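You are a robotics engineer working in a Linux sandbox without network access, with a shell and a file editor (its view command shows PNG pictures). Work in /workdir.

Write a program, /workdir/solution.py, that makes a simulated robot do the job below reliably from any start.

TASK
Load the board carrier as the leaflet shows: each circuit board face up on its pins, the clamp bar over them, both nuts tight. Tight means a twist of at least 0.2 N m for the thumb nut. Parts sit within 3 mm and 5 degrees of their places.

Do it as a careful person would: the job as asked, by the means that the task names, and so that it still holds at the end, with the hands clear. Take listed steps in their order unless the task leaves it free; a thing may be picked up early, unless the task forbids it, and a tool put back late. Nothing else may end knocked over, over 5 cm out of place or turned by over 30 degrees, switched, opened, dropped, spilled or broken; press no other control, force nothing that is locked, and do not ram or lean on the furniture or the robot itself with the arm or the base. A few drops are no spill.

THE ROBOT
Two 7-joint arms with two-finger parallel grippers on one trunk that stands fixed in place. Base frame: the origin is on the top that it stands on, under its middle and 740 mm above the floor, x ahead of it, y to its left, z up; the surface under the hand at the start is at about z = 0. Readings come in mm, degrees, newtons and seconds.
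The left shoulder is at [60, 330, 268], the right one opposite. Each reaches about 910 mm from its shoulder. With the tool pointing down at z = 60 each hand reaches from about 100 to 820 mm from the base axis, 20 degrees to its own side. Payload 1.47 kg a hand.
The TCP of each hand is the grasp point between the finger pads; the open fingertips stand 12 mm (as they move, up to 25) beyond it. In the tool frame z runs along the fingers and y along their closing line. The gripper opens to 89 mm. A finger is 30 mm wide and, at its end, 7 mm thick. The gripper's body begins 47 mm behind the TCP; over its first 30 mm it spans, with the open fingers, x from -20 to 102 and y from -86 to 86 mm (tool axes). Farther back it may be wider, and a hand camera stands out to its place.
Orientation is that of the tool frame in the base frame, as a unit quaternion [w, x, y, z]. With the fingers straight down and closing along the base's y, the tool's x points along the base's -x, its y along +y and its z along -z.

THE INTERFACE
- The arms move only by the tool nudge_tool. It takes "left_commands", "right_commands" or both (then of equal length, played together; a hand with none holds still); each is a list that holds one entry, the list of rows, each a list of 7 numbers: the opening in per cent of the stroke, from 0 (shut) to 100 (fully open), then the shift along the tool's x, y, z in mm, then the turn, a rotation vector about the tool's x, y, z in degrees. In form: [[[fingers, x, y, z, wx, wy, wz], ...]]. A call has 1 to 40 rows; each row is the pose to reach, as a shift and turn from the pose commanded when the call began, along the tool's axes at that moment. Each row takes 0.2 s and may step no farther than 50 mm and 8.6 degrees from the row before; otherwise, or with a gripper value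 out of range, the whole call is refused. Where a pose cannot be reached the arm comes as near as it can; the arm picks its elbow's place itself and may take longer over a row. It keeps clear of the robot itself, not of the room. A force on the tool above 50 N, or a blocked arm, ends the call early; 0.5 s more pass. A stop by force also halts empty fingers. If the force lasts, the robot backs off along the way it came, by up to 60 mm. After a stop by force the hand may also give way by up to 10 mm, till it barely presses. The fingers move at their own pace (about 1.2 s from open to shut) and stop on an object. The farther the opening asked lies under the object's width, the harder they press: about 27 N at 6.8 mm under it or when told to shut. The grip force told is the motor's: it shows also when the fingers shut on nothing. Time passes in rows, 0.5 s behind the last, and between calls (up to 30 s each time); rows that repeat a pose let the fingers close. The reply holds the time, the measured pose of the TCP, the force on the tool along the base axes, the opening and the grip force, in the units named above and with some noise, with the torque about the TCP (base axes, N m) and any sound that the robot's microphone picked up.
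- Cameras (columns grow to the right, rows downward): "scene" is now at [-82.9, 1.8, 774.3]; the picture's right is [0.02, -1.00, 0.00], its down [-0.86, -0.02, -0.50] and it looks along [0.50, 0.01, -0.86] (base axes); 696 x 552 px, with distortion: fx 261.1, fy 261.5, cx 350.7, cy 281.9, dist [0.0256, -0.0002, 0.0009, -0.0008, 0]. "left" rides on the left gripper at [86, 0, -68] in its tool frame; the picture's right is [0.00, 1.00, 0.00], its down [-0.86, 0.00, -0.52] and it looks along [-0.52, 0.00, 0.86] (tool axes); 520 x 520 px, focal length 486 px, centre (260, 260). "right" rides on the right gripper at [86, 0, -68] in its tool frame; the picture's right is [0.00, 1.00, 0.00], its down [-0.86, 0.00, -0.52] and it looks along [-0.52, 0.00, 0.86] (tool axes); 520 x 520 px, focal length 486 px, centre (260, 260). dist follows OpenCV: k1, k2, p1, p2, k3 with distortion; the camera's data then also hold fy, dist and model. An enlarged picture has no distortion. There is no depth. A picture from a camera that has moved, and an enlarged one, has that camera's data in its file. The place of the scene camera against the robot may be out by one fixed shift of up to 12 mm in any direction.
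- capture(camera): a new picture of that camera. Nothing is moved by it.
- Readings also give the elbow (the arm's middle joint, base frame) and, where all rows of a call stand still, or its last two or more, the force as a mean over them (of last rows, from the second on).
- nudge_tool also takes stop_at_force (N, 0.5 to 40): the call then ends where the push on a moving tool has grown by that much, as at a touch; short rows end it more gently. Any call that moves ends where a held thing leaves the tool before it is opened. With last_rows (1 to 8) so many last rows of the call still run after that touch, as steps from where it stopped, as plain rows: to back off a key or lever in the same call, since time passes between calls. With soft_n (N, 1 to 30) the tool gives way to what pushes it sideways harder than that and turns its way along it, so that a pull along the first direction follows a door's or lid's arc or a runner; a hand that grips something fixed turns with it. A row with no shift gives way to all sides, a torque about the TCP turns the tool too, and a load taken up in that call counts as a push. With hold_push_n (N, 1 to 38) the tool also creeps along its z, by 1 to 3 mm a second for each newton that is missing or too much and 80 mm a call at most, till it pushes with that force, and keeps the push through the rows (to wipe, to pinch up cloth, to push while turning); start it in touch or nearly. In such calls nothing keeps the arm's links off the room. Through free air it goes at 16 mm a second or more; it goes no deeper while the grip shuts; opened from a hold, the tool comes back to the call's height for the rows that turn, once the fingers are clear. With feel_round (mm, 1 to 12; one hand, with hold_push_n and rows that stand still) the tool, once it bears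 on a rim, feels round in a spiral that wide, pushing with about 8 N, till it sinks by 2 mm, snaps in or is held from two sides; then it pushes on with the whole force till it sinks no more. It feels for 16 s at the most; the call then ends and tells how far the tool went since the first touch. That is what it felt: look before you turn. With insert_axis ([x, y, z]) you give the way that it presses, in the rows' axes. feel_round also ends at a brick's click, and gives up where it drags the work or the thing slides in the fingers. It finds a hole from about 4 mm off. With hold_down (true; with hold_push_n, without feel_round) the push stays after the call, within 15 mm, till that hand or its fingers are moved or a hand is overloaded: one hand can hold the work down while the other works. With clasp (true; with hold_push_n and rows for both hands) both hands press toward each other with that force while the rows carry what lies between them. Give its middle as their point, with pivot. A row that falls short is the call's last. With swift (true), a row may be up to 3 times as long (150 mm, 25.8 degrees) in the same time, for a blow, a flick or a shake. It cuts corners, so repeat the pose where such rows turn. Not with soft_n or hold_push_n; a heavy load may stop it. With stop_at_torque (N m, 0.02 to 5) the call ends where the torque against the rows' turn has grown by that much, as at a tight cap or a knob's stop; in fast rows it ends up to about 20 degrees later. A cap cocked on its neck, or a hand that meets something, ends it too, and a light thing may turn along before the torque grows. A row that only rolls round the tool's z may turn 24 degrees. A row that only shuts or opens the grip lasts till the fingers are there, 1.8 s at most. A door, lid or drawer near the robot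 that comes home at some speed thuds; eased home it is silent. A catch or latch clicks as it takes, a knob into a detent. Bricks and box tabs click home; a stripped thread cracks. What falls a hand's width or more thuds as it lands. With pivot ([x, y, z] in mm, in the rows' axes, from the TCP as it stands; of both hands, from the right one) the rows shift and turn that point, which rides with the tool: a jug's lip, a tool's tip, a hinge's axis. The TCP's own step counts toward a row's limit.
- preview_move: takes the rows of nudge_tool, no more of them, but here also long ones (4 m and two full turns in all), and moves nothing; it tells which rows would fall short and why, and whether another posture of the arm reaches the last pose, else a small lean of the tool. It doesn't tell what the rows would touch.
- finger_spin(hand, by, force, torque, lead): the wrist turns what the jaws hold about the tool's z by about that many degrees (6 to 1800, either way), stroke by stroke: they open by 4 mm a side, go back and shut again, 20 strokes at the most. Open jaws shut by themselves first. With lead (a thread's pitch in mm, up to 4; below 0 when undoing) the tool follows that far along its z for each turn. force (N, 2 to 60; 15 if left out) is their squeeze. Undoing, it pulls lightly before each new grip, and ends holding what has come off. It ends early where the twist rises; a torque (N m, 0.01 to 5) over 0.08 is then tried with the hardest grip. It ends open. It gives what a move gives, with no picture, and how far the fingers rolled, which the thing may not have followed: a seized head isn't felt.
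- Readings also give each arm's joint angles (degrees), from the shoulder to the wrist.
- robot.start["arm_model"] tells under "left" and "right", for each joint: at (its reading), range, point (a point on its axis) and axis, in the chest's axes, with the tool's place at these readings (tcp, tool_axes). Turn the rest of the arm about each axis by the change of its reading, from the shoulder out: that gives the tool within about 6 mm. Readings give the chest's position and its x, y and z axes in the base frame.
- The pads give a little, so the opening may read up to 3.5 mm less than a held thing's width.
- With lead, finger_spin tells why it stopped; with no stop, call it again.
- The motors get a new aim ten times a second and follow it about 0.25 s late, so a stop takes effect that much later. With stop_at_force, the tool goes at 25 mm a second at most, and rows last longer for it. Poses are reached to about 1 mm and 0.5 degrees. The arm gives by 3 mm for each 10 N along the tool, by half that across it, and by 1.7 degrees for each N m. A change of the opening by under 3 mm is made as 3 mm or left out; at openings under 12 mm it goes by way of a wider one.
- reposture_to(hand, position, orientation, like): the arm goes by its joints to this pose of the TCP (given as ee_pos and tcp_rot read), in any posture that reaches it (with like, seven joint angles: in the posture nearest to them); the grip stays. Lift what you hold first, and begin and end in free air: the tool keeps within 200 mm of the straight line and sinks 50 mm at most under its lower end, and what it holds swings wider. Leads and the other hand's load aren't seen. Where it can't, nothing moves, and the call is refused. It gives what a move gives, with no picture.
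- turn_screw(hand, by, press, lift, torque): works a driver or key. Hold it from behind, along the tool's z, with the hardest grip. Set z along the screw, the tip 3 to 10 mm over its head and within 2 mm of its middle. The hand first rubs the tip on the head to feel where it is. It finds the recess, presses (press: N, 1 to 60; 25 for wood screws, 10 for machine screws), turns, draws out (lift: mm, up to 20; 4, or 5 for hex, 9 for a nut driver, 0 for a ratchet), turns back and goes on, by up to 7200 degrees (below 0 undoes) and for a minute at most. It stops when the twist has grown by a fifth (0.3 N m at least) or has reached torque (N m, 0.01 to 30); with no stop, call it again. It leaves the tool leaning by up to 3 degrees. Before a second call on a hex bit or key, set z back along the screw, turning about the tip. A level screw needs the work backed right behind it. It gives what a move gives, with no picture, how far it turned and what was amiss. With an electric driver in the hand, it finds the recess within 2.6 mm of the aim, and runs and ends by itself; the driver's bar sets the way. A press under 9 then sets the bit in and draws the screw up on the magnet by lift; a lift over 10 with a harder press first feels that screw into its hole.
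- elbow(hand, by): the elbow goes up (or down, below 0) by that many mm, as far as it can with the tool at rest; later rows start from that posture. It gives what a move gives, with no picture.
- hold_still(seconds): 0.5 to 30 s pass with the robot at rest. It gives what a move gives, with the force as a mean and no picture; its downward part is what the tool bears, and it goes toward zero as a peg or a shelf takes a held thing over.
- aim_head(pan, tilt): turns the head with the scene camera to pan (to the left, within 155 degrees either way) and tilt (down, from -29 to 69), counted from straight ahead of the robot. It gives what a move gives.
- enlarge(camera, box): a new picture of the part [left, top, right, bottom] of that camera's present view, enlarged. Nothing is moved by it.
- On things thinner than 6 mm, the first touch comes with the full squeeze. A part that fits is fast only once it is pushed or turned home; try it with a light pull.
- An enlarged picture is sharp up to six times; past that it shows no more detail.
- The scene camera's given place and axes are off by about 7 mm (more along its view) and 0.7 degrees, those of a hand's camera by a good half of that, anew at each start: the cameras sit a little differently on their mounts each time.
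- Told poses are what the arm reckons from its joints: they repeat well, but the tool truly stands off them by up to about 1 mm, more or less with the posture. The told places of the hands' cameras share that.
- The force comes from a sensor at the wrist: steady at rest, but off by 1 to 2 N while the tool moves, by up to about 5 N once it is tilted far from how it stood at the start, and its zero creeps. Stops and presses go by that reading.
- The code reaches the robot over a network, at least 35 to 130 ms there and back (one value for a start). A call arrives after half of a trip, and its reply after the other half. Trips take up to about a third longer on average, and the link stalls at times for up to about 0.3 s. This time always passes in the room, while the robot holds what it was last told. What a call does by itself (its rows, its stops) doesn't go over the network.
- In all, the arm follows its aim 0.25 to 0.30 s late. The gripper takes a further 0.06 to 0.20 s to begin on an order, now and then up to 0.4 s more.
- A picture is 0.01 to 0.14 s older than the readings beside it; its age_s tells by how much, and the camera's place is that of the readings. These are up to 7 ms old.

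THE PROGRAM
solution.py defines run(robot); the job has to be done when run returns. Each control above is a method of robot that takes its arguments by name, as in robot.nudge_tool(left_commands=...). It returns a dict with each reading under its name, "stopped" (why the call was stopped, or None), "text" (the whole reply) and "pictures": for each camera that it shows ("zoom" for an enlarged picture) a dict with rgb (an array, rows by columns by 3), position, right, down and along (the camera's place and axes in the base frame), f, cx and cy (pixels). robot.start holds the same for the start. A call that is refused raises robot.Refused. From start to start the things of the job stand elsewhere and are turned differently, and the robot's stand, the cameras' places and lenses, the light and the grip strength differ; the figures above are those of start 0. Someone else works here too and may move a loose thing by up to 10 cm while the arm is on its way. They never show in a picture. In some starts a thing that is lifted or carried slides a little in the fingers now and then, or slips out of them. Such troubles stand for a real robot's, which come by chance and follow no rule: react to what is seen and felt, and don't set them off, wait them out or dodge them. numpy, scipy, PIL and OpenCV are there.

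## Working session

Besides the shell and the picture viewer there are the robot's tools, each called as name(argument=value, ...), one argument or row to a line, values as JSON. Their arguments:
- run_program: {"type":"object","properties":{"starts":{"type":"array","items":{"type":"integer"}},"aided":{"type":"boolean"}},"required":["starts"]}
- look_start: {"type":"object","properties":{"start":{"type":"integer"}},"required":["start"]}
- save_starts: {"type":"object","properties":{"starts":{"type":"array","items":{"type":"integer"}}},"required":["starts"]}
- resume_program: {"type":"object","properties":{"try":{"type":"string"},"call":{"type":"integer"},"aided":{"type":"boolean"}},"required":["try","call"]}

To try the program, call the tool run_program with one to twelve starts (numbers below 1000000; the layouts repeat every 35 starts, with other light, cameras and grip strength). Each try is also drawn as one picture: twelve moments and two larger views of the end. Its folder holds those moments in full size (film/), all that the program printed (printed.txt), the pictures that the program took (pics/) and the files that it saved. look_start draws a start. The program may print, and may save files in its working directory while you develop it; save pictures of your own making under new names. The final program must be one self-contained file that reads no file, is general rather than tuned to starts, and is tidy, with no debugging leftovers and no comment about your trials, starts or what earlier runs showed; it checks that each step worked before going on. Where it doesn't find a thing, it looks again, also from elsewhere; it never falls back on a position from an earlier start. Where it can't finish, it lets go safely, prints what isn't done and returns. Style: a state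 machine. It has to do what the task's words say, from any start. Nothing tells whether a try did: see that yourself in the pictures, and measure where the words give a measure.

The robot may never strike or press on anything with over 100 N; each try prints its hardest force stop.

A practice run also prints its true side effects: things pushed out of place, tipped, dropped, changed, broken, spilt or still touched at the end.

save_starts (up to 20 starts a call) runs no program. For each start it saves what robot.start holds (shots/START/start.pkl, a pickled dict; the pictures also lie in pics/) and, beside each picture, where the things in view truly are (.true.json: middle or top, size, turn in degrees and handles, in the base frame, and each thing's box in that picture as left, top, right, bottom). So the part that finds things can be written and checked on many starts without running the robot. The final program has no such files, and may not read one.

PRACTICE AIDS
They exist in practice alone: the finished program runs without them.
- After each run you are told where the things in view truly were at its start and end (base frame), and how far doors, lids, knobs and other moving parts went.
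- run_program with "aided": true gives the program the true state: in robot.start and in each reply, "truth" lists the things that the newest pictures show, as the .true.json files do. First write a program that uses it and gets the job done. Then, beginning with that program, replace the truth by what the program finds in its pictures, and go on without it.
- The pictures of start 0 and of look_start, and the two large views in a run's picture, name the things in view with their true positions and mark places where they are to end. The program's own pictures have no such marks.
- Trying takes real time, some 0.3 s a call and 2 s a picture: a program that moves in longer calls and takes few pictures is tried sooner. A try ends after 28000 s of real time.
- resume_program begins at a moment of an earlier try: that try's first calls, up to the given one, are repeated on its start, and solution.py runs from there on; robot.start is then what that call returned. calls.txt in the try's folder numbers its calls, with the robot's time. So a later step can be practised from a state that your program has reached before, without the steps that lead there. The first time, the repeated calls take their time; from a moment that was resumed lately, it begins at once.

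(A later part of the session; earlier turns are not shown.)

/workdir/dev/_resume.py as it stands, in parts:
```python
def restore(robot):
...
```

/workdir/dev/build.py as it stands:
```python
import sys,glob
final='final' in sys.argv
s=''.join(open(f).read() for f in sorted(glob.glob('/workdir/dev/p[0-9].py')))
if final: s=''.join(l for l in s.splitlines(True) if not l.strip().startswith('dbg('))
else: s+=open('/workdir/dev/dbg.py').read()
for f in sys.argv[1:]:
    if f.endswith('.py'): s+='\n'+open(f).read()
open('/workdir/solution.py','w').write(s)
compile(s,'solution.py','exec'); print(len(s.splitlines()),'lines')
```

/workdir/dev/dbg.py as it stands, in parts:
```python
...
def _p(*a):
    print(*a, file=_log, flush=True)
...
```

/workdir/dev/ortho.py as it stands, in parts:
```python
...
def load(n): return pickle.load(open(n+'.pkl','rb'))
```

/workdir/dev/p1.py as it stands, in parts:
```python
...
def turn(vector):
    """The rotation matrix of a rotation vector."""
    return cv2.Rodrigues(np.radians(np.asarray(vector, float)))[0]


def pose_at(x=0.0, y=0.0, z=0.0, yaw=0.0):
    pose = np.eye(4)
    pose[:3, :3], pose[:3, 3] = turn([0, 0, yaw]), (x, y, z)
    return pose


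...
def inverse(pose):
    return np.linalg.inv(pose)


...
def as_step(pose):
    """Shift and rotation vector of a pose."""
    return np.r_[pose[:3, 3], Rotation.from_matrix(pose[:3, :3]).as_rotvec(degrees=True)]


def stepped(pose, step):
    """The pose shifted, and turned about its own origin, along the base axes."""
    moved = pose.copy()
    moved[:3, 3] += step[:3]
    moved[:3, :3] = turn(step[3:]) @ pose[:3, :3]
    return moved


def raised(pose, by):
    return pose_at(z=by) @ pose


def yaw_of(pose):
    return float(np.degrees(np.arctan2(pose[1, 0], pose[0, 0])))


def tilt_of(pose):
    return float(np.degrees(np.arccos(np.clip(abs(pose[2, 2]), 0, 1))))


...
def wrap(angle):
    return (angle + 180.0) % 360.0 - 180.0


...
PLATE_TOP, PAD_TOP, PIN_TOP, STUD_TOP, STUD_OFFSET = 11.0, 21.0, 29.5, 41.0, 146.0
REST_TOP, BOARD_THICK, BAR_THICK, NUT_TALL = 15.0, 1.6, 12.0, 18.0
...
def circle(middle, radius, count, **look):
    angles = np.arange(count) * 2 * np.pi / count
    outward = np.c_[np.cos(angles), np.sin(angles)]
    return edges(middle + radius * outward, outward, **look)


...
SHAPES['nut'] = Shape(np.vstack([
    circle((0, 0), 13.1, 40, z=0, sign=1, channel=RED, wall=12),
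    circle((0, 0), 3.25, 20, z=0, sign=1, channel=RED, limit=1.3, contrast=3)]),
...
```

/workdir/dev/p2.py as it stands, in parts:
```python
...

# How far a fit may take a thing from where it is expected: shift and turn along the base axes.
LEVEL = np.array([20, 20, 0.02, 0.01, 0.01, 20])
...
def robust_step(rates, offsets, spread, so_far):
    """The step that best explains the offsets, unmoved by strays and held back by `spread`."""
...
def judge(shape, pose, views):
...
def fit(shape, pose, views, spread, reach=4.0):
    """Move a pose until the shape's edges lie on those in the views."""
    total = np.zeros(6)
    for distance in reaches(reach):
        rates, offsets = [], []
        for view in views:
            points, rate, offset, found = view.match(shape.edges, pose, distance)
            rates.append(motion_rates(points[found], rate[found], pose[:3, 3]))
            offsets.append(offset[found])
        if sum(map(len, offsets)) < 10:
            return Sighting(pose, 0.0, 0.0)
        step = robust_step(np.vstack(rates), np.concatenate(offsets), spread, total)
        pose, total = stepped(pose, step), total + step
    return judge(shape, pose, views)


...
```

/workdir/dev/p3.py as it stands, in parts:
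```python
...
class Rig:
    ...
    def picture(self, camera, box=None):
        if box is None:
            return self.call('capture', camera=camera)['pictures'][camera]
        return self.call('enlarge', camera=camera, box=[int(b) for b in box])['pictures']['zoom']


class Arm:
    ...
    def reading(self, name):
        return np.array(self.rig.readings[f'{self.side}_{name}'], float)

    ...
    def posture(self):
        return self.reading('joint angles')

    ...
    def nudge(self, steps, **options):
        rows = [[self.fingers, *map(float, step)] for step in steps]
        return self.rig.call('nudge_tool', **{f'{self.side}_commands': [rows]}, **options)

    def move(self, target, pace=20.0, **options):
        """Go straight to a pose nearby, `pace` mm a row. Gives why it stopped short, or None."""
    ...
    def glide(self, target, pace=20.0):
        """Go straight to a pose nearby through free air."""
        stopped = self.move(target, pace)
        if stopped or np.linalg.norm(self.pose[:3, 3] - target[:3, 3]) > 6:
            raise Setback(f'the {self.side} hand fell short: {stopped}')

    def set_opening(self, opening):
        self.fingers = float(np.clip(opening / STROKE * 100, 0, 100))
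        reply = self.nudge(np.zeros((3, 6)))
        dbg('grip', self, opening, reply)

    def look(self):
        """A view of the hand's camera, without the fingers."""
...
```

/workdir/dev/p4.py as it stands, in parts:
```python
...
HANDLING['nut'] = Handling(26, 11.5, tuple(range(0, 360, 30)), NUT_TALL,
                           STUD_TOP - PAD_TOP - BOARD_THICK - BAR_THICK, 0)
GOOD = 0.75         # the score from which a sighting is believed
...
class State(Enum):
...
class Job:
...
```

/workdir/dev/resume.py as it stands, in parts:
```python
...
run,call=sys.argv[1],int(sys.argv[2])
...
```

View /workdir/v.png

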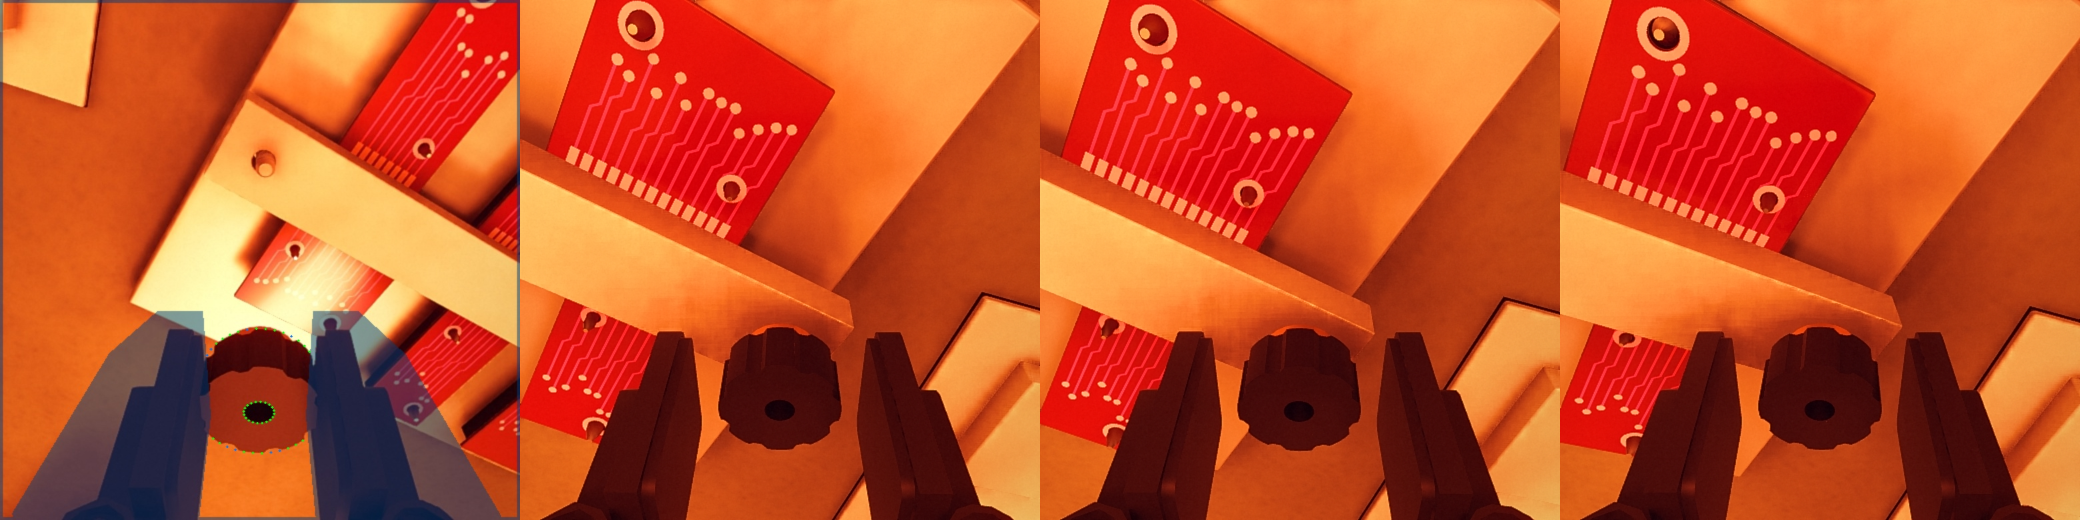

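View /workdir/runs/013_start0/film.png

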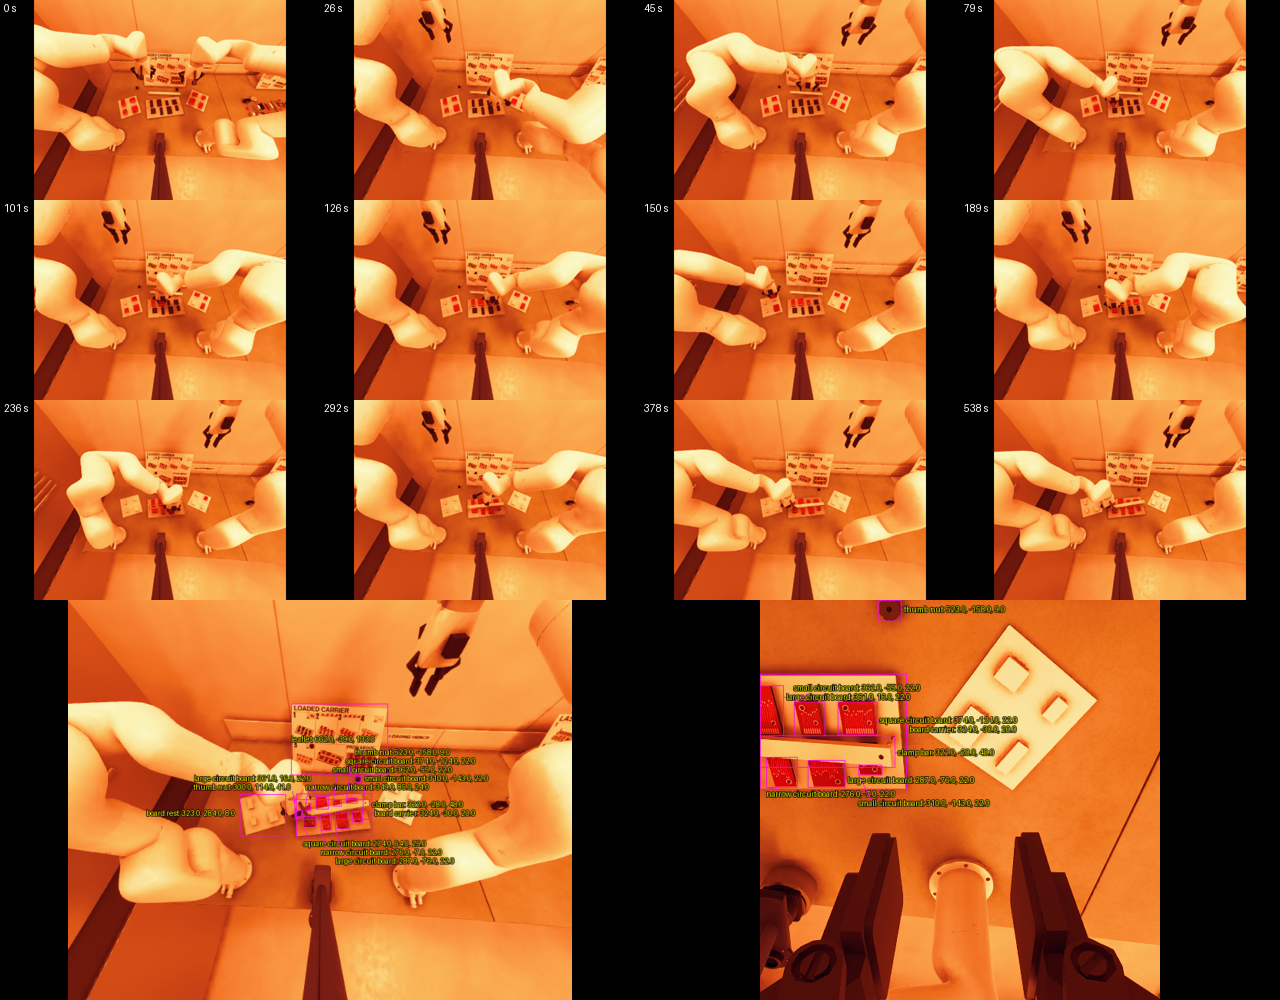

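```bash
cd /workdir
python - <<'E'
s=open('/workdir/dev/p1.py').read()
s=s.replace("circle((0, 0), 13.1, 40,","circle((0, 0), 13.3, 40,")
open('/workdir/dev/p1.py','w').write(s)
s=open('/workdir/dev/p2.py').read()
s=s.replace("""    \"\"\"Move a pose until the shape's edges lie on those in the views.\"\"\"
    total = np.zeros(6)
""","""    \"\"\"Move a pose until the shape's edges lie on those in the views.\"\"\"
    total, heading = np.zeros(6), np.kron(np.eye(2), turn([0, 0, yaw_of(pose)]))
""")
s=s.replace("""        step = robust_step(np.vstack(rates), np.concatenate(offsets), spread, total)
        pose, total = stepped(pose, step), total + step
    return judge(shape, pose, views)
""","""        step = robust_step(np.vstack(rates) @ heading, np.concatenate(offsets), spread, total)
        pose, total = stepped(pose, heading @ step), total + step
    return judge(shape, pose, views)
""")
s=s.replace("shift and turn along the base axes.","shift and turn along its level axes.")
open('/workdir/dev/p2.py','w').write(s)
s=open('/workdir/dev/p4.py').read()
s=s.replace("STUD_TOP - PAD_TOP - BOARD_THICK - BAR_THICK, 0)","STUD_TOP - PAD_TOP - BOARD_THICK - BAR_THICK, -55)")
open('/workdir/dev/p4.py','w').write(s)
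E
cat > dev/x2.py <<'E'
def run(robot):
    job,state=restore(robot)
    arm=job.arm; rig=job.rig
    arm.set_opening(44); arm.glide(raised(arm.aim,60))
    job.loose['nut']=[pose_at(481,169,18),pose_at(523,-158,18)]
    Job.tighten=lambda s:None
    def rep(tag,r):
        a=job.arm
        _p(tag,a.pose[:3,3],'yaw %.1f tilt %.2f'%(yaw_of(a.pose),tilt_of(a.pose)),'o',a.opening,'g',a.reading('grip_force'),a.reading('ft_force'),a.reading('ft_torque'),a.posture, r['clock'],(r['stopped'] or '')[:150])
    def roll(angle,lead=0.0,pace=24,tag='roll',**k):
        a=job.arm; n=int(np.ceil(abs(angle)/pace)); step=np.array([0,0,lead*angle/360,0,0,angle]); j=a.posture[6]
        r=a.nudge(np.outer([*np.arange(1,n+1)/n,1,1],step),**k)
        done=angle
        if r['stopped']:
            est=-a.out*(a.posture[6]-j); done=est+wrap(as_step(inverse(a.aim)@a.pose)[5]-est) if abs(wrap(est))<170 else est
        a.aim=a.aim@pose_at(z=lead*done/360,yaw=done); rep('%s %.0f/%.0f'%(tag,done,angle),r); return done,r['stopped']
    def ahead(): a=job.arm; return 155+a.out*a.posture[6]
    def regrip(o=20):
        a=job.arm; a.set_opening(35); roll(ahead()-310,tag='back'); a.set_opening(o)
    def pull():
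        a=job.arm; aim=a.aim; r=a.nudge([[0,0,-1.5,0,0,0]]*4); rep('  pull',r); r=a.nudge([[0,0,1.5,0,0,0]]*2)
    def wind(total,torque=0.1):
        done=0
        while done<total-1:
            if ahead()<30: regrip()
            d,s=roll(min(ahead(),total-done),1.0,stop_at_torque=torque); done+=d
            if s: break
        _p('WOUND',done); return done
    job.run(State.CHOOSE)
    arm=job.arm; arm.move(raised(arm.aim,-0.8)); pull()
    for i in range(4):
        wind(60); pull()
    wind(4.5*360-240); pull()
    arm.set_opening(40); arm.load=arm.load[:0]; first=(arm,arm.aim.copy(),arm.posture); arm.glide(raised(arm.aim,55)); job.part.done=True
    job.run(State.CHOOSE)
    arm=job.arm; arm.move(raised(arm.aim,-0.8))
    wind(9*360)
    rep('end',rig.call('hold_still',seconds=0.5))
    _p('CALLS',rig._calls)
    if ahead()<100: regrip(17)
    else: arm.set_opening(17)
    for i in range(8):
        roll(5,1.0,tag='probe')
        if abs(arm.reading('ft_torque')[2])>0.3: break
    v=arm.look(); cv2.imwrite('end.png',v.picture['rgb'][...,::-1].copy())
    _p('FIRST',first[0].side,first[1].tolist(),first[2].tolist()); _p('AIM',arm.side,arm.aim.tolist())
E
python dev/build.py dev/_resume.py dev/x2.py
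```

```text
1246 lines
```

resume_program(
  try="runs/012_start0",
  call=189,
)

```text
start 0: the program ran to its end; ended at 537 s after 109 calls; force stops 0; side effects: carrier nut is still touched; picture: runs/014_start0/film.png
truly, at the start (base frame, mm): board carrier middle [325.0, -30.0, 20.0], turned -81.0 degrees; narrow circuit board middle [352.0, 340.0, 16.0], turned -68.0 degrees; large circuit board middle [384.0, -288.0, 16.0], turned -117.0 degrees; small circuit board middle [263.0, 305.0, 16.0], turned -68.0 degrees; square circuit board middle [383.0, 262.0, 16.0], turned -68.0 degrees; square circuit board middle [469.0, -331.0, 16.0], turned 63.0 degrees; narrow circuit board middle [345.0, -362.0, 16.0], turned 63.0 degrees; large circuit board middle [294.0, 227.0, 16.0], turned 112.0 degrees; small circuit board middle [431.0, -406.0, 16.0], turned 63.0 degrees; clamp bar middle [473.0, -31.0, 6.0], turned -91.0 degrees; thumb nut middle [532.0, 242.0, 9.0], turned 94.0 degrees; thumb nut middle [523.0, -158.0, 9.0], turned -129.0 degrees; board rest middle [407.0, -347.0, 8.0], turned -117.0 degrees; board rest middle [323.0, 284.0, 8.0], turned -68.0 degrees; leaflet middle [662.0, -39.0, 133.0], turned -91.0 degrees
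truly, at the end (base frame, mm): board carrier middle [325.0, -30.0, 20.0], turned -81.0 degrees; narrow circuit board middle [351.0, 85.0, 22.0], turned -81.0 degrees; large circuit board middle [362.0, 16.0, 22.0], turned -81.0 degrees; small circuit board middle [362.0, -55.0, 22.0], turned -80.0 degrees; square circuit board middle [374.0, -124.0, 22.0], turned -81.0 degrees; square circuit board middle [276.0, 65.0, 22.0], turned 99.0 degrees; narrow circuit board middle [276.0, -6.0, 22.0], turned 100.0 degrees; large circuit board middle [288.0, -76.0, 22.0], turned 99.0 degrees; small circuit board middle [310.0, -143.0, 22.0], turned 99.0 degrees; clamp bar middle [324.0, -29.0, 29.0], turned -81.0 degrees; thumb nut middle [301.0, 114.0, 45.0], turned -126.0 degrees; thumb nut middle [348.0, -174.0, 43.0], turned -87.0 degrees; board rest middle [407.0, -347.0, 8.0], turned -117.0 degrees; leaflet middle [662.0, -39.0, 133.0], turned -91.0 degrees
```

```bash
cd /workdir/runs/014*; cut -c1-260 log.txt | grep -v -E "^(left|right|chest|head)|TEXT|at look"
```

```text
   grip 44 -> 43.6 0.1 F [ 0.2 -0.3  0.1] 
   move [532.5 242.8  91.7] err [-0.1 -0.1 -0.3  0.   0.  -0. ] F [ 0.3 -0.1 -0.1] o 43.6 
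STATE CHOOSE first nut t=311 call 0
STATE APPROACH first nut t=311 call 0
   go left [453. 121.  86.] q [ 39.   8. -12. 133.   3.  39.  86.] dq 0.4 err [ 0.74  0.17  0.37  0.06 -0.1  -0.1 ] 
   move [453.5 121.3  86.5] err [ 0.42  0.46 -0.27 -0.1  -0.06 -0.  ] F [ 0.4 -0.3  0. ] o 43.6 
   grip 44 -> 43.6 0.1 F [ 0.4 -0.1 -0.1] 
   fit nut v001_left [481.01 169.23  19.7 ] yaw -0.00 tilt 0.00 score 0.87 seen 1.00
STATE GRASP first nut t=319 call 4
   move [481.  169.2  53. ] err [ 0.39  0.07 -0.07 -0.1  -0.06 -0.  ] F [ 0.4  0.  -0.1] o 43.6 
   move [481.  169.2  31.5] err [-0.01  0.17 -0.07 -0.1  -0.06 -0.  ] F [ 0.3 -0.3  0.2] o 43.6 
   grip 17 -> 26.0 22.4 F [0.3 0.  0.2] 
   move [481.  169.2  79.5] err [ 0.19  0.07  0.23 -0.1  -0.06 -0.  ] F [ 0.3  0.  -0.1] o 26.0 
STATE CARRY first nut t=327 call 8
   go left [277.  96. 119.] q [ 50. -20.  -3. 156.  -1.  43.  88.] dq 4.1 err [ 0.58  0.76  0.19  0.15  0.07 -0.06] 
   move [276.6  95.8 119.5] err [ 0.93  0.08 -0.29  0.15  0.07 -0.06] F [ 0.2 -0.1  0. ] o 26.0 
STATE INSERT first nut t=330 call 10
   fit held v002_left [278.23  96.13 107.  ] yaw -20.13 tilt 0.40 score 0.85 seen 0.72
   slid [ 0.69  0.61 -0.5  -0.46  0.14 -0.01]
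   fit carrier v002_left [324.81 -30.63  10.95] yaw -80.74 tilt 0.10 score 0.91 seen 0.21
   move [300.5 113.3  74.9] err [ 0.87  0.41 -0.49  0.06  0.02  0.  ] F [ 0.3 -0.1  0. ] o 26.0 
   move [300.5 113.3  62.5] err [0.57 0.71 8.91 0.06 0.02 0.  ] F [ 0.1  0.3 -0.9] o 25.6 stopped in row 4 (left hand): the force on the tool changed by as much as was asked; the commanded pose now lies on the row's line, as far along as the tool got
   height 6.9115622987608845
STATE TIGHTEN first nut t=334 call 13
   move [300.5 113.3  70.6] err [ 0.47  0.61  0.8   0.21 -0.05  0.  ] F [0.1 2.4 0.9] o 25.6 
  pull [301.  113.8  71.4] yaw 39.2 tilt 0.41 o 25.6 g 21.8 [ 1.5  2.2 -1.6] [ 0.1   0.13 -0.1 ] [ 45.5 -10.3  -3.6 157.8  -1.8  32.7  82.6] 336.3 
roll 60/60 [300.7 114.3  71.3] yaw -20.6 tilt 0.26 o 25.2 g 26.0 [-2.1  3.2  1.2] [-0.14  0.04 -0.02] [ 50.6 -10.6  -9.2 158.1  -3.5  32.5  24. ] 339.4 
WOUND 60
  pull [300.7 114.4  71.2] yaw -20.6 tilt 0.16 o 25.2 g 25.6 [-1.4  1.8 -1.6] [-0.17  0.03 -0.02] [ 50.6 -10.7  -9.2 158.1  -3.4  32.4  23.8] 340.9 
roll 60/60 [301.2 114.6  71.2] yaw -80.5 tilt 0.11 o 25.2 g 26.3 [0.2 5.6 1.9] [-0.04  0.27  0.  ] [ 56.1 -10.8 -15.1 158.   -5.5  32.5 -34.6] 343.6 
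WOUND 60
  pull [301.2 114.6  71.2] yaw -80.5 tilt 0.23 o 25.2 g 26.0 [ 1.3  4.7 -0.9] [0.03 0.12 0.01] [ 56.1 -10.8 -15.1 158.   -5.6  32.5 -34.5] 345.1 
roll 60/60 [301.7 114.3  71. ] yaw -140.7 tilt 0.16 o 25.2 g 25.9 [-1.   4.   3.2] [ 0.06  0.04 -0.02] [ 65.4 -11.2 -25.  157.8  -9.2  32.7 -92.1] 348.3 
WOUND 60
  pull [301.7 114.3  71. ] yaw -140.7 tilt 0.32 o 25.2 g 25.5 [ 0.7  2.8 -1.8] [ 0.05  0.   -0.03] [ 65.4 -11.2 -24.9 157.8  -9.2  32.7 -92.1] 349.8 
roll 60/60 [301.7 113.9  70.4] yaw 159.7 tilt 0.23 o 25.2 g 25.7 [-1.7  3.5  2.8] [0.03 0.05 0.01] [  71.6  -11.9  -31.6  157.8  -11.7   32.7 -149.9] 352.5 
WOUND 60
  pull [301.7 113.8  70.4] yaw 159.6 tilt 0.26 o 25.2 g 26.1 [ 0.5  2.6 -2. ] [-0.03  0.07 -0.02] [  71.6  -11.8  -31.6  157.8  -11.7   32.7 -149.9] 354.0 
   grip 35 -> 35.2 0.1 F [0.2 0.  0. ] 
back -305/-305 [300.8 112.9  69.7] yaw 104.3 tilt 0.36 o 35.2 g 0.1 [0.2 0.  0.2] [-0.02  0.03  0.  ] [ 33.5 -10.2   9.2 158.    2.3  32.  144.9] 361.4 
   grip 20 -> 26.0 20.3 F [3.2 0.4 0. ] 
roll 300/300 [300.7 114.2  69.2] yaw 164.0 tilt 0.36 o 25.2 g 15.9 [1.  4.6 1.6] [-0.04  0.02  0.02] [  70.9  -11.6  -30.7  158.1  -11.6   32.3 -145.5] 367.0 
   grip 35 -> 34.5 0.1 F [-0.2  0.1 -0.1] 
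back -301/-301 [300.4 113.4  69.3] yaw 105.1 tilt 0.36 o 34.5 g 0.0 [-0.1 -0.1 -0.1] [ 0.   -0.01  0.  ] [ 35.  -10.1   7.6 158.2   1.8  31.9 146. ] 372.7 
   grip 20 -> 26.8 23.3 F [ 3.4  0.6 -0.1] 
roll 301/301 [301.1 113.8  68.5] yaw 163.9 tilt 0.36 o 26.8 g 23.2 [2.3 3.4 0. ] [-0.09 -0.03  0.02] [  68.3  -11.2  -28.   158.2  -10.4   31.8 -146.5] 378.5 
   grip 35 -> 34.8 0.1 F [-0.1  0.4 -0.2] 
back -302/-302 [300.3 113.5  68.4] yaw 106.0 tilt 0.36 o 34.8 g 0.1 [ 0.  -0.2 -0.2] [0.01 0.01 0.01] [ 32.7  -9.9   9.9 158.    2.6  32.  146.3] 384.3 
   grip 20 -> 26.8 25.8 F [0.5 0.2 0.1] 
roll 301/301 [300.9 114.   67.4] yaw 164.5 tilt 0.47 o 26.8 g 26.3 [2.6 3.3 0.3] [ 0.07 -0.06  0.03] [  64.9  -10.6  -24.3  158.2   -9.    31.6 -146.9] 390.2 
   grip 35 -> 34.8 0.1 F [0.1 0.1 0. ] 
back -302/-302 [300.4 113.5  67.3] yaw 106.8 tilt 0.23 o 34.8 g 0.1 [-0.1  0.  -0.2] [-0.01 -0.03  0.  ] [ 30.5  -9.8  12.3 158.1   3.5  31.6 146.4] 395.9 
   grip 20 -> 25.6 16.0 F [0.1 0.2 0.4] 
roll 301/301 [301.1 114.   66.5] yaw 165.1 tilt 0.46 o 24.8 g 14.6 [2.4 3.4 0.5] [ 0.07 -0.05  0.  ] [  63.5  -10.4  -22.9  158.3   -8.2   31.2 -146.9] 402.6 
   grip 35 -> 34.5 0.0 F [ 0.1  0.  -0.1] 
back -302/-302 [300.5 113.4  66.5] yaw 107.8 tilt 0.36 o 34.5 g 0.2 [ 0.1  0.  -0.2] [-0.01  0.01  0.02] [ 29.5  -9.8  13.4 158.2   3.7  31.2 147.4] 408.4 
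   grip 20 -> 26.4 20.7 F [ 0.7 -0.1  0.1] 
roll 177/177 [300.4 114.7  66.2] yaw -69.3 tilt 0.32 o 26.4 g 20.8 [-0.1  3.1  0.7] [ 0.   -0.04  0.03] [ 45.9  -9.6  -4.2 158.4  -1.8  31.1 -26. ] 412.8 
WOUND 1380.0
  pull [300.4 114.6  66.2] yaw -69.2 tilt 0.36 o 26.4 g 20.8 [ 2.1  1.8 -0.1] [ 0.07 -0.09  0.01] [ 45.8  -9.6  -4.  158.4  -1.9  31.1 -25.7] 414.2 
   grip 40 -> 39.6 0.0 F [-0.1 -0.1 -0.1] 
   move [300.6 113.3 121.1] err [ 0.05 -0.3   0.2   0.   -0.06  0.29] F [ 0.   0.  -0.2] o 39.6 
STATE CHOOSE first nut t=418 call 52
STATE APPROACH second nut t=418 call 52
   go left [493. 254. 478.] q [ 70.   0. -60.  75.   0. 105.   0.] dq 11.3 err [ 0.47 -0.15 -0.25 -0.33  0.14 -0.02] 
   go right [ 495. -110.   86.] q [ 29.  15.  -3. 123.   1.  42.  86.] dq 1.5 err [-0.02  0.1   0.07  0.04 -0.15  0.  ] 
   move [ 495.5 -110.4   86.5] err [ 0.   -0.03 -0.07 -0.06 -0.1  -0.15] F [ 0.1  0.1 -0.1] o 37.6 
   grip 44 -> 43.6 0.0 F [ 0.1  0.2 -0.2] 
   fit nut v003_right [ 523.83 -157.05   19.59] yaw -0.00 tilt 0.01 score 0.75 seen 1.00
STATE GRASP second nut t=428 call 57
   move [ 523.8 -157.    53. ] err [ 0.37 -0.45 -0.07  0.04 -0.16 -0.  ] F [-0.1  0.1  0.2] o 43.6 
   move [ 523.8 -157.    31.5] err [ 0.27 -0.05  0.03 -0.06 -0.1  -0.16] F [ 0.1  0.2 -0.2] o 43.6 
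   grip 17 -> 25.2 26.6 F [0.  0.3 0. ] 
   move [ 523.8 -157.    79.5] err [-0.23 -0.45  0.33 -0.06 -0.1  -0.16] F [-0.1  0.2 -0.1] o 25.2 
STATE CARRY second nut t=436 call 61
   go right [ 329. -152.  120.] q [ 33. -19.   0. 155.   0.  44.  84.] dq 3.5 err [ 0.41  0.28 -0.28 -0.24  0.06  0.09] 
   move [ 329.5 -151.5  119.9] err [ 0.05 -0.39  0.28 -0.14  0.01  0.09] F [-0.1  0.2  0. ] o 25.2 
STATE INSERT second nut t=439 call 63
   fit held v004_right [ 329.96 -151.67  107.8 ] yaw 9.17 tilt 0.61 score 0.87 seen 0.72
   slid [ 0.63  0.04 -0.29  0.64 -0.52  0.01]
   fit carrier v004_right [324.36 -28.41  11.25] yaw -80.20 tilt 0.10 score 0.87 seen 0.38
   move [ 348.7 -172.4   75.6] err [-0.14 -0.66  0.71 -0.15  0.05  0.01] F [-0.3  0.1 -0.3] o 25.2 
   move [ 348.7 -172.4   63.2] err [ 0.26 -0.96  8.31 -0.05  0.    0.01] F [-0.2 -0.4  0.3] o 25.2 stopped in row 5 (right hand): the force on the tool changed by as much as was asked; the commanded pose now lies on the row's line, as far along as the tool got
   height 6.309310694628195
STATE TIGHTEN second nut t=442 call 66
   move [ 348.7 -172.4   70.7] err [ 0.26 -0.96  0.8  -0.05 -0.    0.11] F [-0.9 -3.6  3.3] o 25.2 
roll 76/76 [ 349.  -173.3   71.3] yaw -126.1 tilt 1.13 o 24.8 g 26.9 [-0.7 -3.5  3.6] [-0.06  0.05  0.02] [ 18.4  -9.   10.7 156.2   2.3  33.7 153.1] 445.1 
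   grip 35 -> 35.2 0.1 F [-0.3  0.2  0. ] 
back -308/-308 [ 348.7 -172.5   70.4] yaw -177.8 tilt 0.77 o 35.2 g 0.1 [ 0.1  0.2 -0.2] [-0.03  0.03  0.01] [  49.1   -9.5  -21.2  156.4   -7.2   33.3 -148. ] 451.1 
   grip 20 -> 26.0 16.2 F [-0.2 -3.2  1.2] 
roll 303/303 [ 348.6 -173.4   69.7] yaw -121.1 tilt 0.87 o 25.2 g 14.7 [ 0.7 -3.3  0.7] [-0.07  0.    0.03] [ 14.9  -9.   14.3 156.4   3.3  33.2 147.4] 456.9 
   grip 35 -> 34.5 0.0 F [-0.3  0.4  0. ] 
back -302/-302 [ 349.  -172.5   69.7] yaw -178.7 tilt 0.87 o 34.5 g 0.0 [-0.3  0.2  0.3] [-0.03 -0.03  0.  ] [  46.4   -9.1  -18.5  156.3   -6.1   33.2 -148. ] 462.3 
   grip 20 -> 26.8 21.0 F [ 0.3 -3.   0.9] 
roll 303/303 [ 348.6 -173.1   68.7] yaw -121.6 tilt 0.72 o 26.4 g 20.9 [ 0.7 -3.7  0.1] [-0.09  0.01  0.02] [ 18.5  -8.7  10.6 156.5   2.5  32.8 148.4] 468.2 
   grip 35 -> 34.8 0.0 F [0.1 0.3 0.1] 
back -303/-303 [ 348.7 -172.2   68.9] yaw -177.9 tilt 0.67 o 34.8 g 0.1 [0.1 0.1 0.1] [-0.01  0.02  0.01] [  43.8   -8.9  -15.7  156.5   -5.2   32.8 -149.4] 474.0 
   grip 20 -> 26.8 26.2 F [ 0.4 -2.9  0.9] 
roll 304/304 [ 349.  -173.1   68. ] yaw -122.5 tilt 0.98 o 26.8 g 26.2 [ 1.1 -3.6  0.3] [-0.01  0.04  0.  ] [ 16.2  -8.5  13.  156.3   2.9  32.9 149.1] 479.5 
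   grip 35 -> 34.8 0.0 F [-0.1  0.2  0. ] 
back -304/-304 [ 349.  -172.8   68.1] yaw -178.1 tilt 0.99 o 34.8 g 0.2 [0.  0.4 0.1] [-0.07  0.02  0.01] [  46.8   -8.8  -18.9  156.3   -6.    33.  -148.7] 484.8 
   grip 20 -> 26.4 20.3 F [ 0.3 -2.8  0.9] 
roll 304/304 [ 348.2 -174.3   67.3] yaw -122.4 tilt 1.18 o 24.8 g 15.4 [-2.  -4.4  2.6] [-0.15 -0.07  0.03] [ 14.2  -8.6  15.1 156.5   3.1  32.9 148.8] 491.0 
   grip 35 -> 34.5 0.1 F [0.1 0.2 0. ] 
back -304/-304 [ 348.7 -172.5   67.1] yaw -177.9 tilt 0.73 o 34.5 g 0.0 [ 0.1  0.2 -0.3] [-0.03  0.03  0.01] [  40.2   -8.4  -12.   156.4   -3.5   32.6 -150.8] 496.7 
   grip 20 -> 26.4 21.2 F [ 0.5 -3.1  0.4] 
roll 306/306 [ 348.9 -172.8   66.5] yaw -123.5 tilt 0.62 o 26.0 g 16.6 [ 0.1 -0.4  0.2] [0.05 0.   0.02] [ 13.9  -8.5  15.3 156.6   3.9  32.2 149.4] 502.6 
   grip 35 -> 35.2 0.1 F [0.  0.  0.1] 
back -304/-304 [ 348.6 -172.3   66.3] yaw -179.5 tilt 0.87 o 35.2 g 0.1 [ 0.1  0.  -0.1] [0.   0.02 0.01] [  39.3   -8.3  -11.   156.6   -4.    32.2 -148.6] 507.8 
   grip 20 -> 26.8 26.3 F [ 0.5 -3.4  0.5] 
roll 304/304 [ 348.8 -173.    65.4] yaw -123.2 tilt 0.94 o 26.8 g 25.7 [ 0.6 -3.9  0.6] [0.02 0.04 0.01] [ 13.5  -8.1  15.8 156.5   3.7  32.2 149.2] 513.3 
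   grip 35 -> 34.8 0.1 F [-0.1  0.  -0.2] 
back -304/-304 [ 348.7 -172.2   66.1] yaw -178.4 tilt 0.67 o 34.8 g 0.0 [ 0.1 -0.2 -0.1] [0.03 0.03 0.  ] [  38.8   -8.2  -10.4  156.6   -3.3   32.1 -150.4] 518.9 
   grip 20 -> 26.8 26.5 F [ 0.2 -3.   0.7] 
roll 208/305 [ 348.5 -172.9   65.3] yaw -26.4 tilt 0.77 o 26.4 g 25.1 [-1.7  0.9  0.5] [-0.17  0.02 -0.04] [ 18.4  -8.1  10.7 156.7   2.4  31.9  53.2] 523.8 stopped in row 10 (right hand): the torque grew by the amount asked; the commanded pose is now the meas
WOUND 2106.505436368154
end [ 348.5 -172.9   65.3] yaw -26.2 tilt 0.73 o 26.4 g 25.2 [-2.1  1.8  0. ] [-0.14  0.08 -0.03] [ 18.4  -8.1  10.7 156.7   2.5  31.9  53. ] 525.0 
CALLS 97
   grip 17 -> 26.4 25.4 F [-2.4  1.7  0.5] 
probe 5/5 [ 349.  -173.2   65.3] yaw -31.0 tilt 0.67 o 26.0 g 23.8 [-1.1 -1.1  0.7] [ 0.05 -0.04 -0.01] [ 17.9  -8.1  11.  156.7   3.   31.9  57.2] 527.5 
probe 5/5 [ 349.2 -173.6   65.1] yaw -35.9 tilt 0.51 o 25.2 g 23.0 [ 0.1  0.1 -0.3] [ 0.02 -0.02 -0.04] [ 17.5  -8.1  11.4 156.8   3.4  31.8  61.8] 528.8 
probe 5/5 [ 349.2 -173.6   65.1] yaw -41.0 tilt 0.57 o 25.2 g 22.5 [-0.5 -0.9  0.5] [ 0.05 -0.01  0.06] [ 16.9  -8.2  12.  156.8   3.3  31.7  67. ] 530.1 
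probe 5/5 [ 349.1 -173.6   65.1] yaw -45.9 tilt 0.49 o 25.2 g 21.7 [-0.2 -0.7  0.1] [-0.03 -0.06  0.1 ] [ 16.5  -8.2  12.5 156.9   3.6  31.6  71.6] 531.4 
probe 5/5 [ 349.  -173.6   65.1] yaw -50.6 tilt 0.32 o 24.8 g 22.3 [-0.4 -0.7  0. ] [ 0.11 -0.07  0.16] [ 16.   -8.3  13.  157.    3.6  31.5  76.4] 532.7 
probe 5/5 [ 349.  -173.7   65.1] yaw -55.8 tilt 0.16 o 24.8 g 21.4 [-0.4 -0.3  0. ] [ 0.14 -0.01  0.18] [ 15.5  -8.4  13.5 157.1   3.9  31.4  81.3] 534.0 
probe 5/5 [ 348.9 -173.7   65.1] yaw -60.7 tilt 0.23 o 24.8 g 22.1 [ 0.  -0.2 -0.1] [0.   0.   0.27] [ 15.   -8.4  14.1 157.1   3.8  31.4  86.2] 535.2 
probe 5/5 [ 348.9 -173.6   65.1] yaw -65.5 tilt 0.57 o 25.2 g 22.6 [-1.3 -0.4  0.5] [ 0.09 -0.04  0.25] [ 14.4  -8.3  14.8 156.8   3.6  31.7  91.4] 536.5 
FIRST left [[0.3594403379275587, -0.9331524043698263, 0.005406818781395592, 300.55347964792765], [-0.9331678169888302, -0.35942995647026665, 0.002816332381777877, 113.29811826674742], [-0.0006846946943210787, -0.006057772742111853, -0.9999814171186286, 66.1000
AIM right [[0.4011876383114627, -0.915968115068083, -0.007133795952684912, 348.6975543293368], [-0.9159651081734691, -0.4010981365371814, -0.011322785662846988, -172.50900015789085], [0.007509958377859271, 0.011076869820672788, -0.999910447730265, 64.738018855
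```

```bash
cd /workdir; ls; ls dev; wc -l dev/p*.py dev/dbg.py dev/x2.py
```

```text
dev
m0.png
m1.png
m2.png
pics
runs
shots
solution.py
start0
tab.py
v.png
v2.png
_resume.py
ba.pkl
ba.py
ba2.py
build.py
dbg.py
k0.py
kin.py
lib0.py
load.py
ortho.py
p1.py
p2.py
p3.py
p4.py
resume.py
t.py
t2.py
t_cal.py
t_joint.py
t_joint2.py
t_kin.py
t_model.py
t_survey.py
x1.py
x2.py
  202 dev/p1.py
  265 dev/p2.py
  333 dev/p3.py
  311 dev/p4.py
   63 dev/dbg.py
   46 dev/x2.py
 1220 total
```

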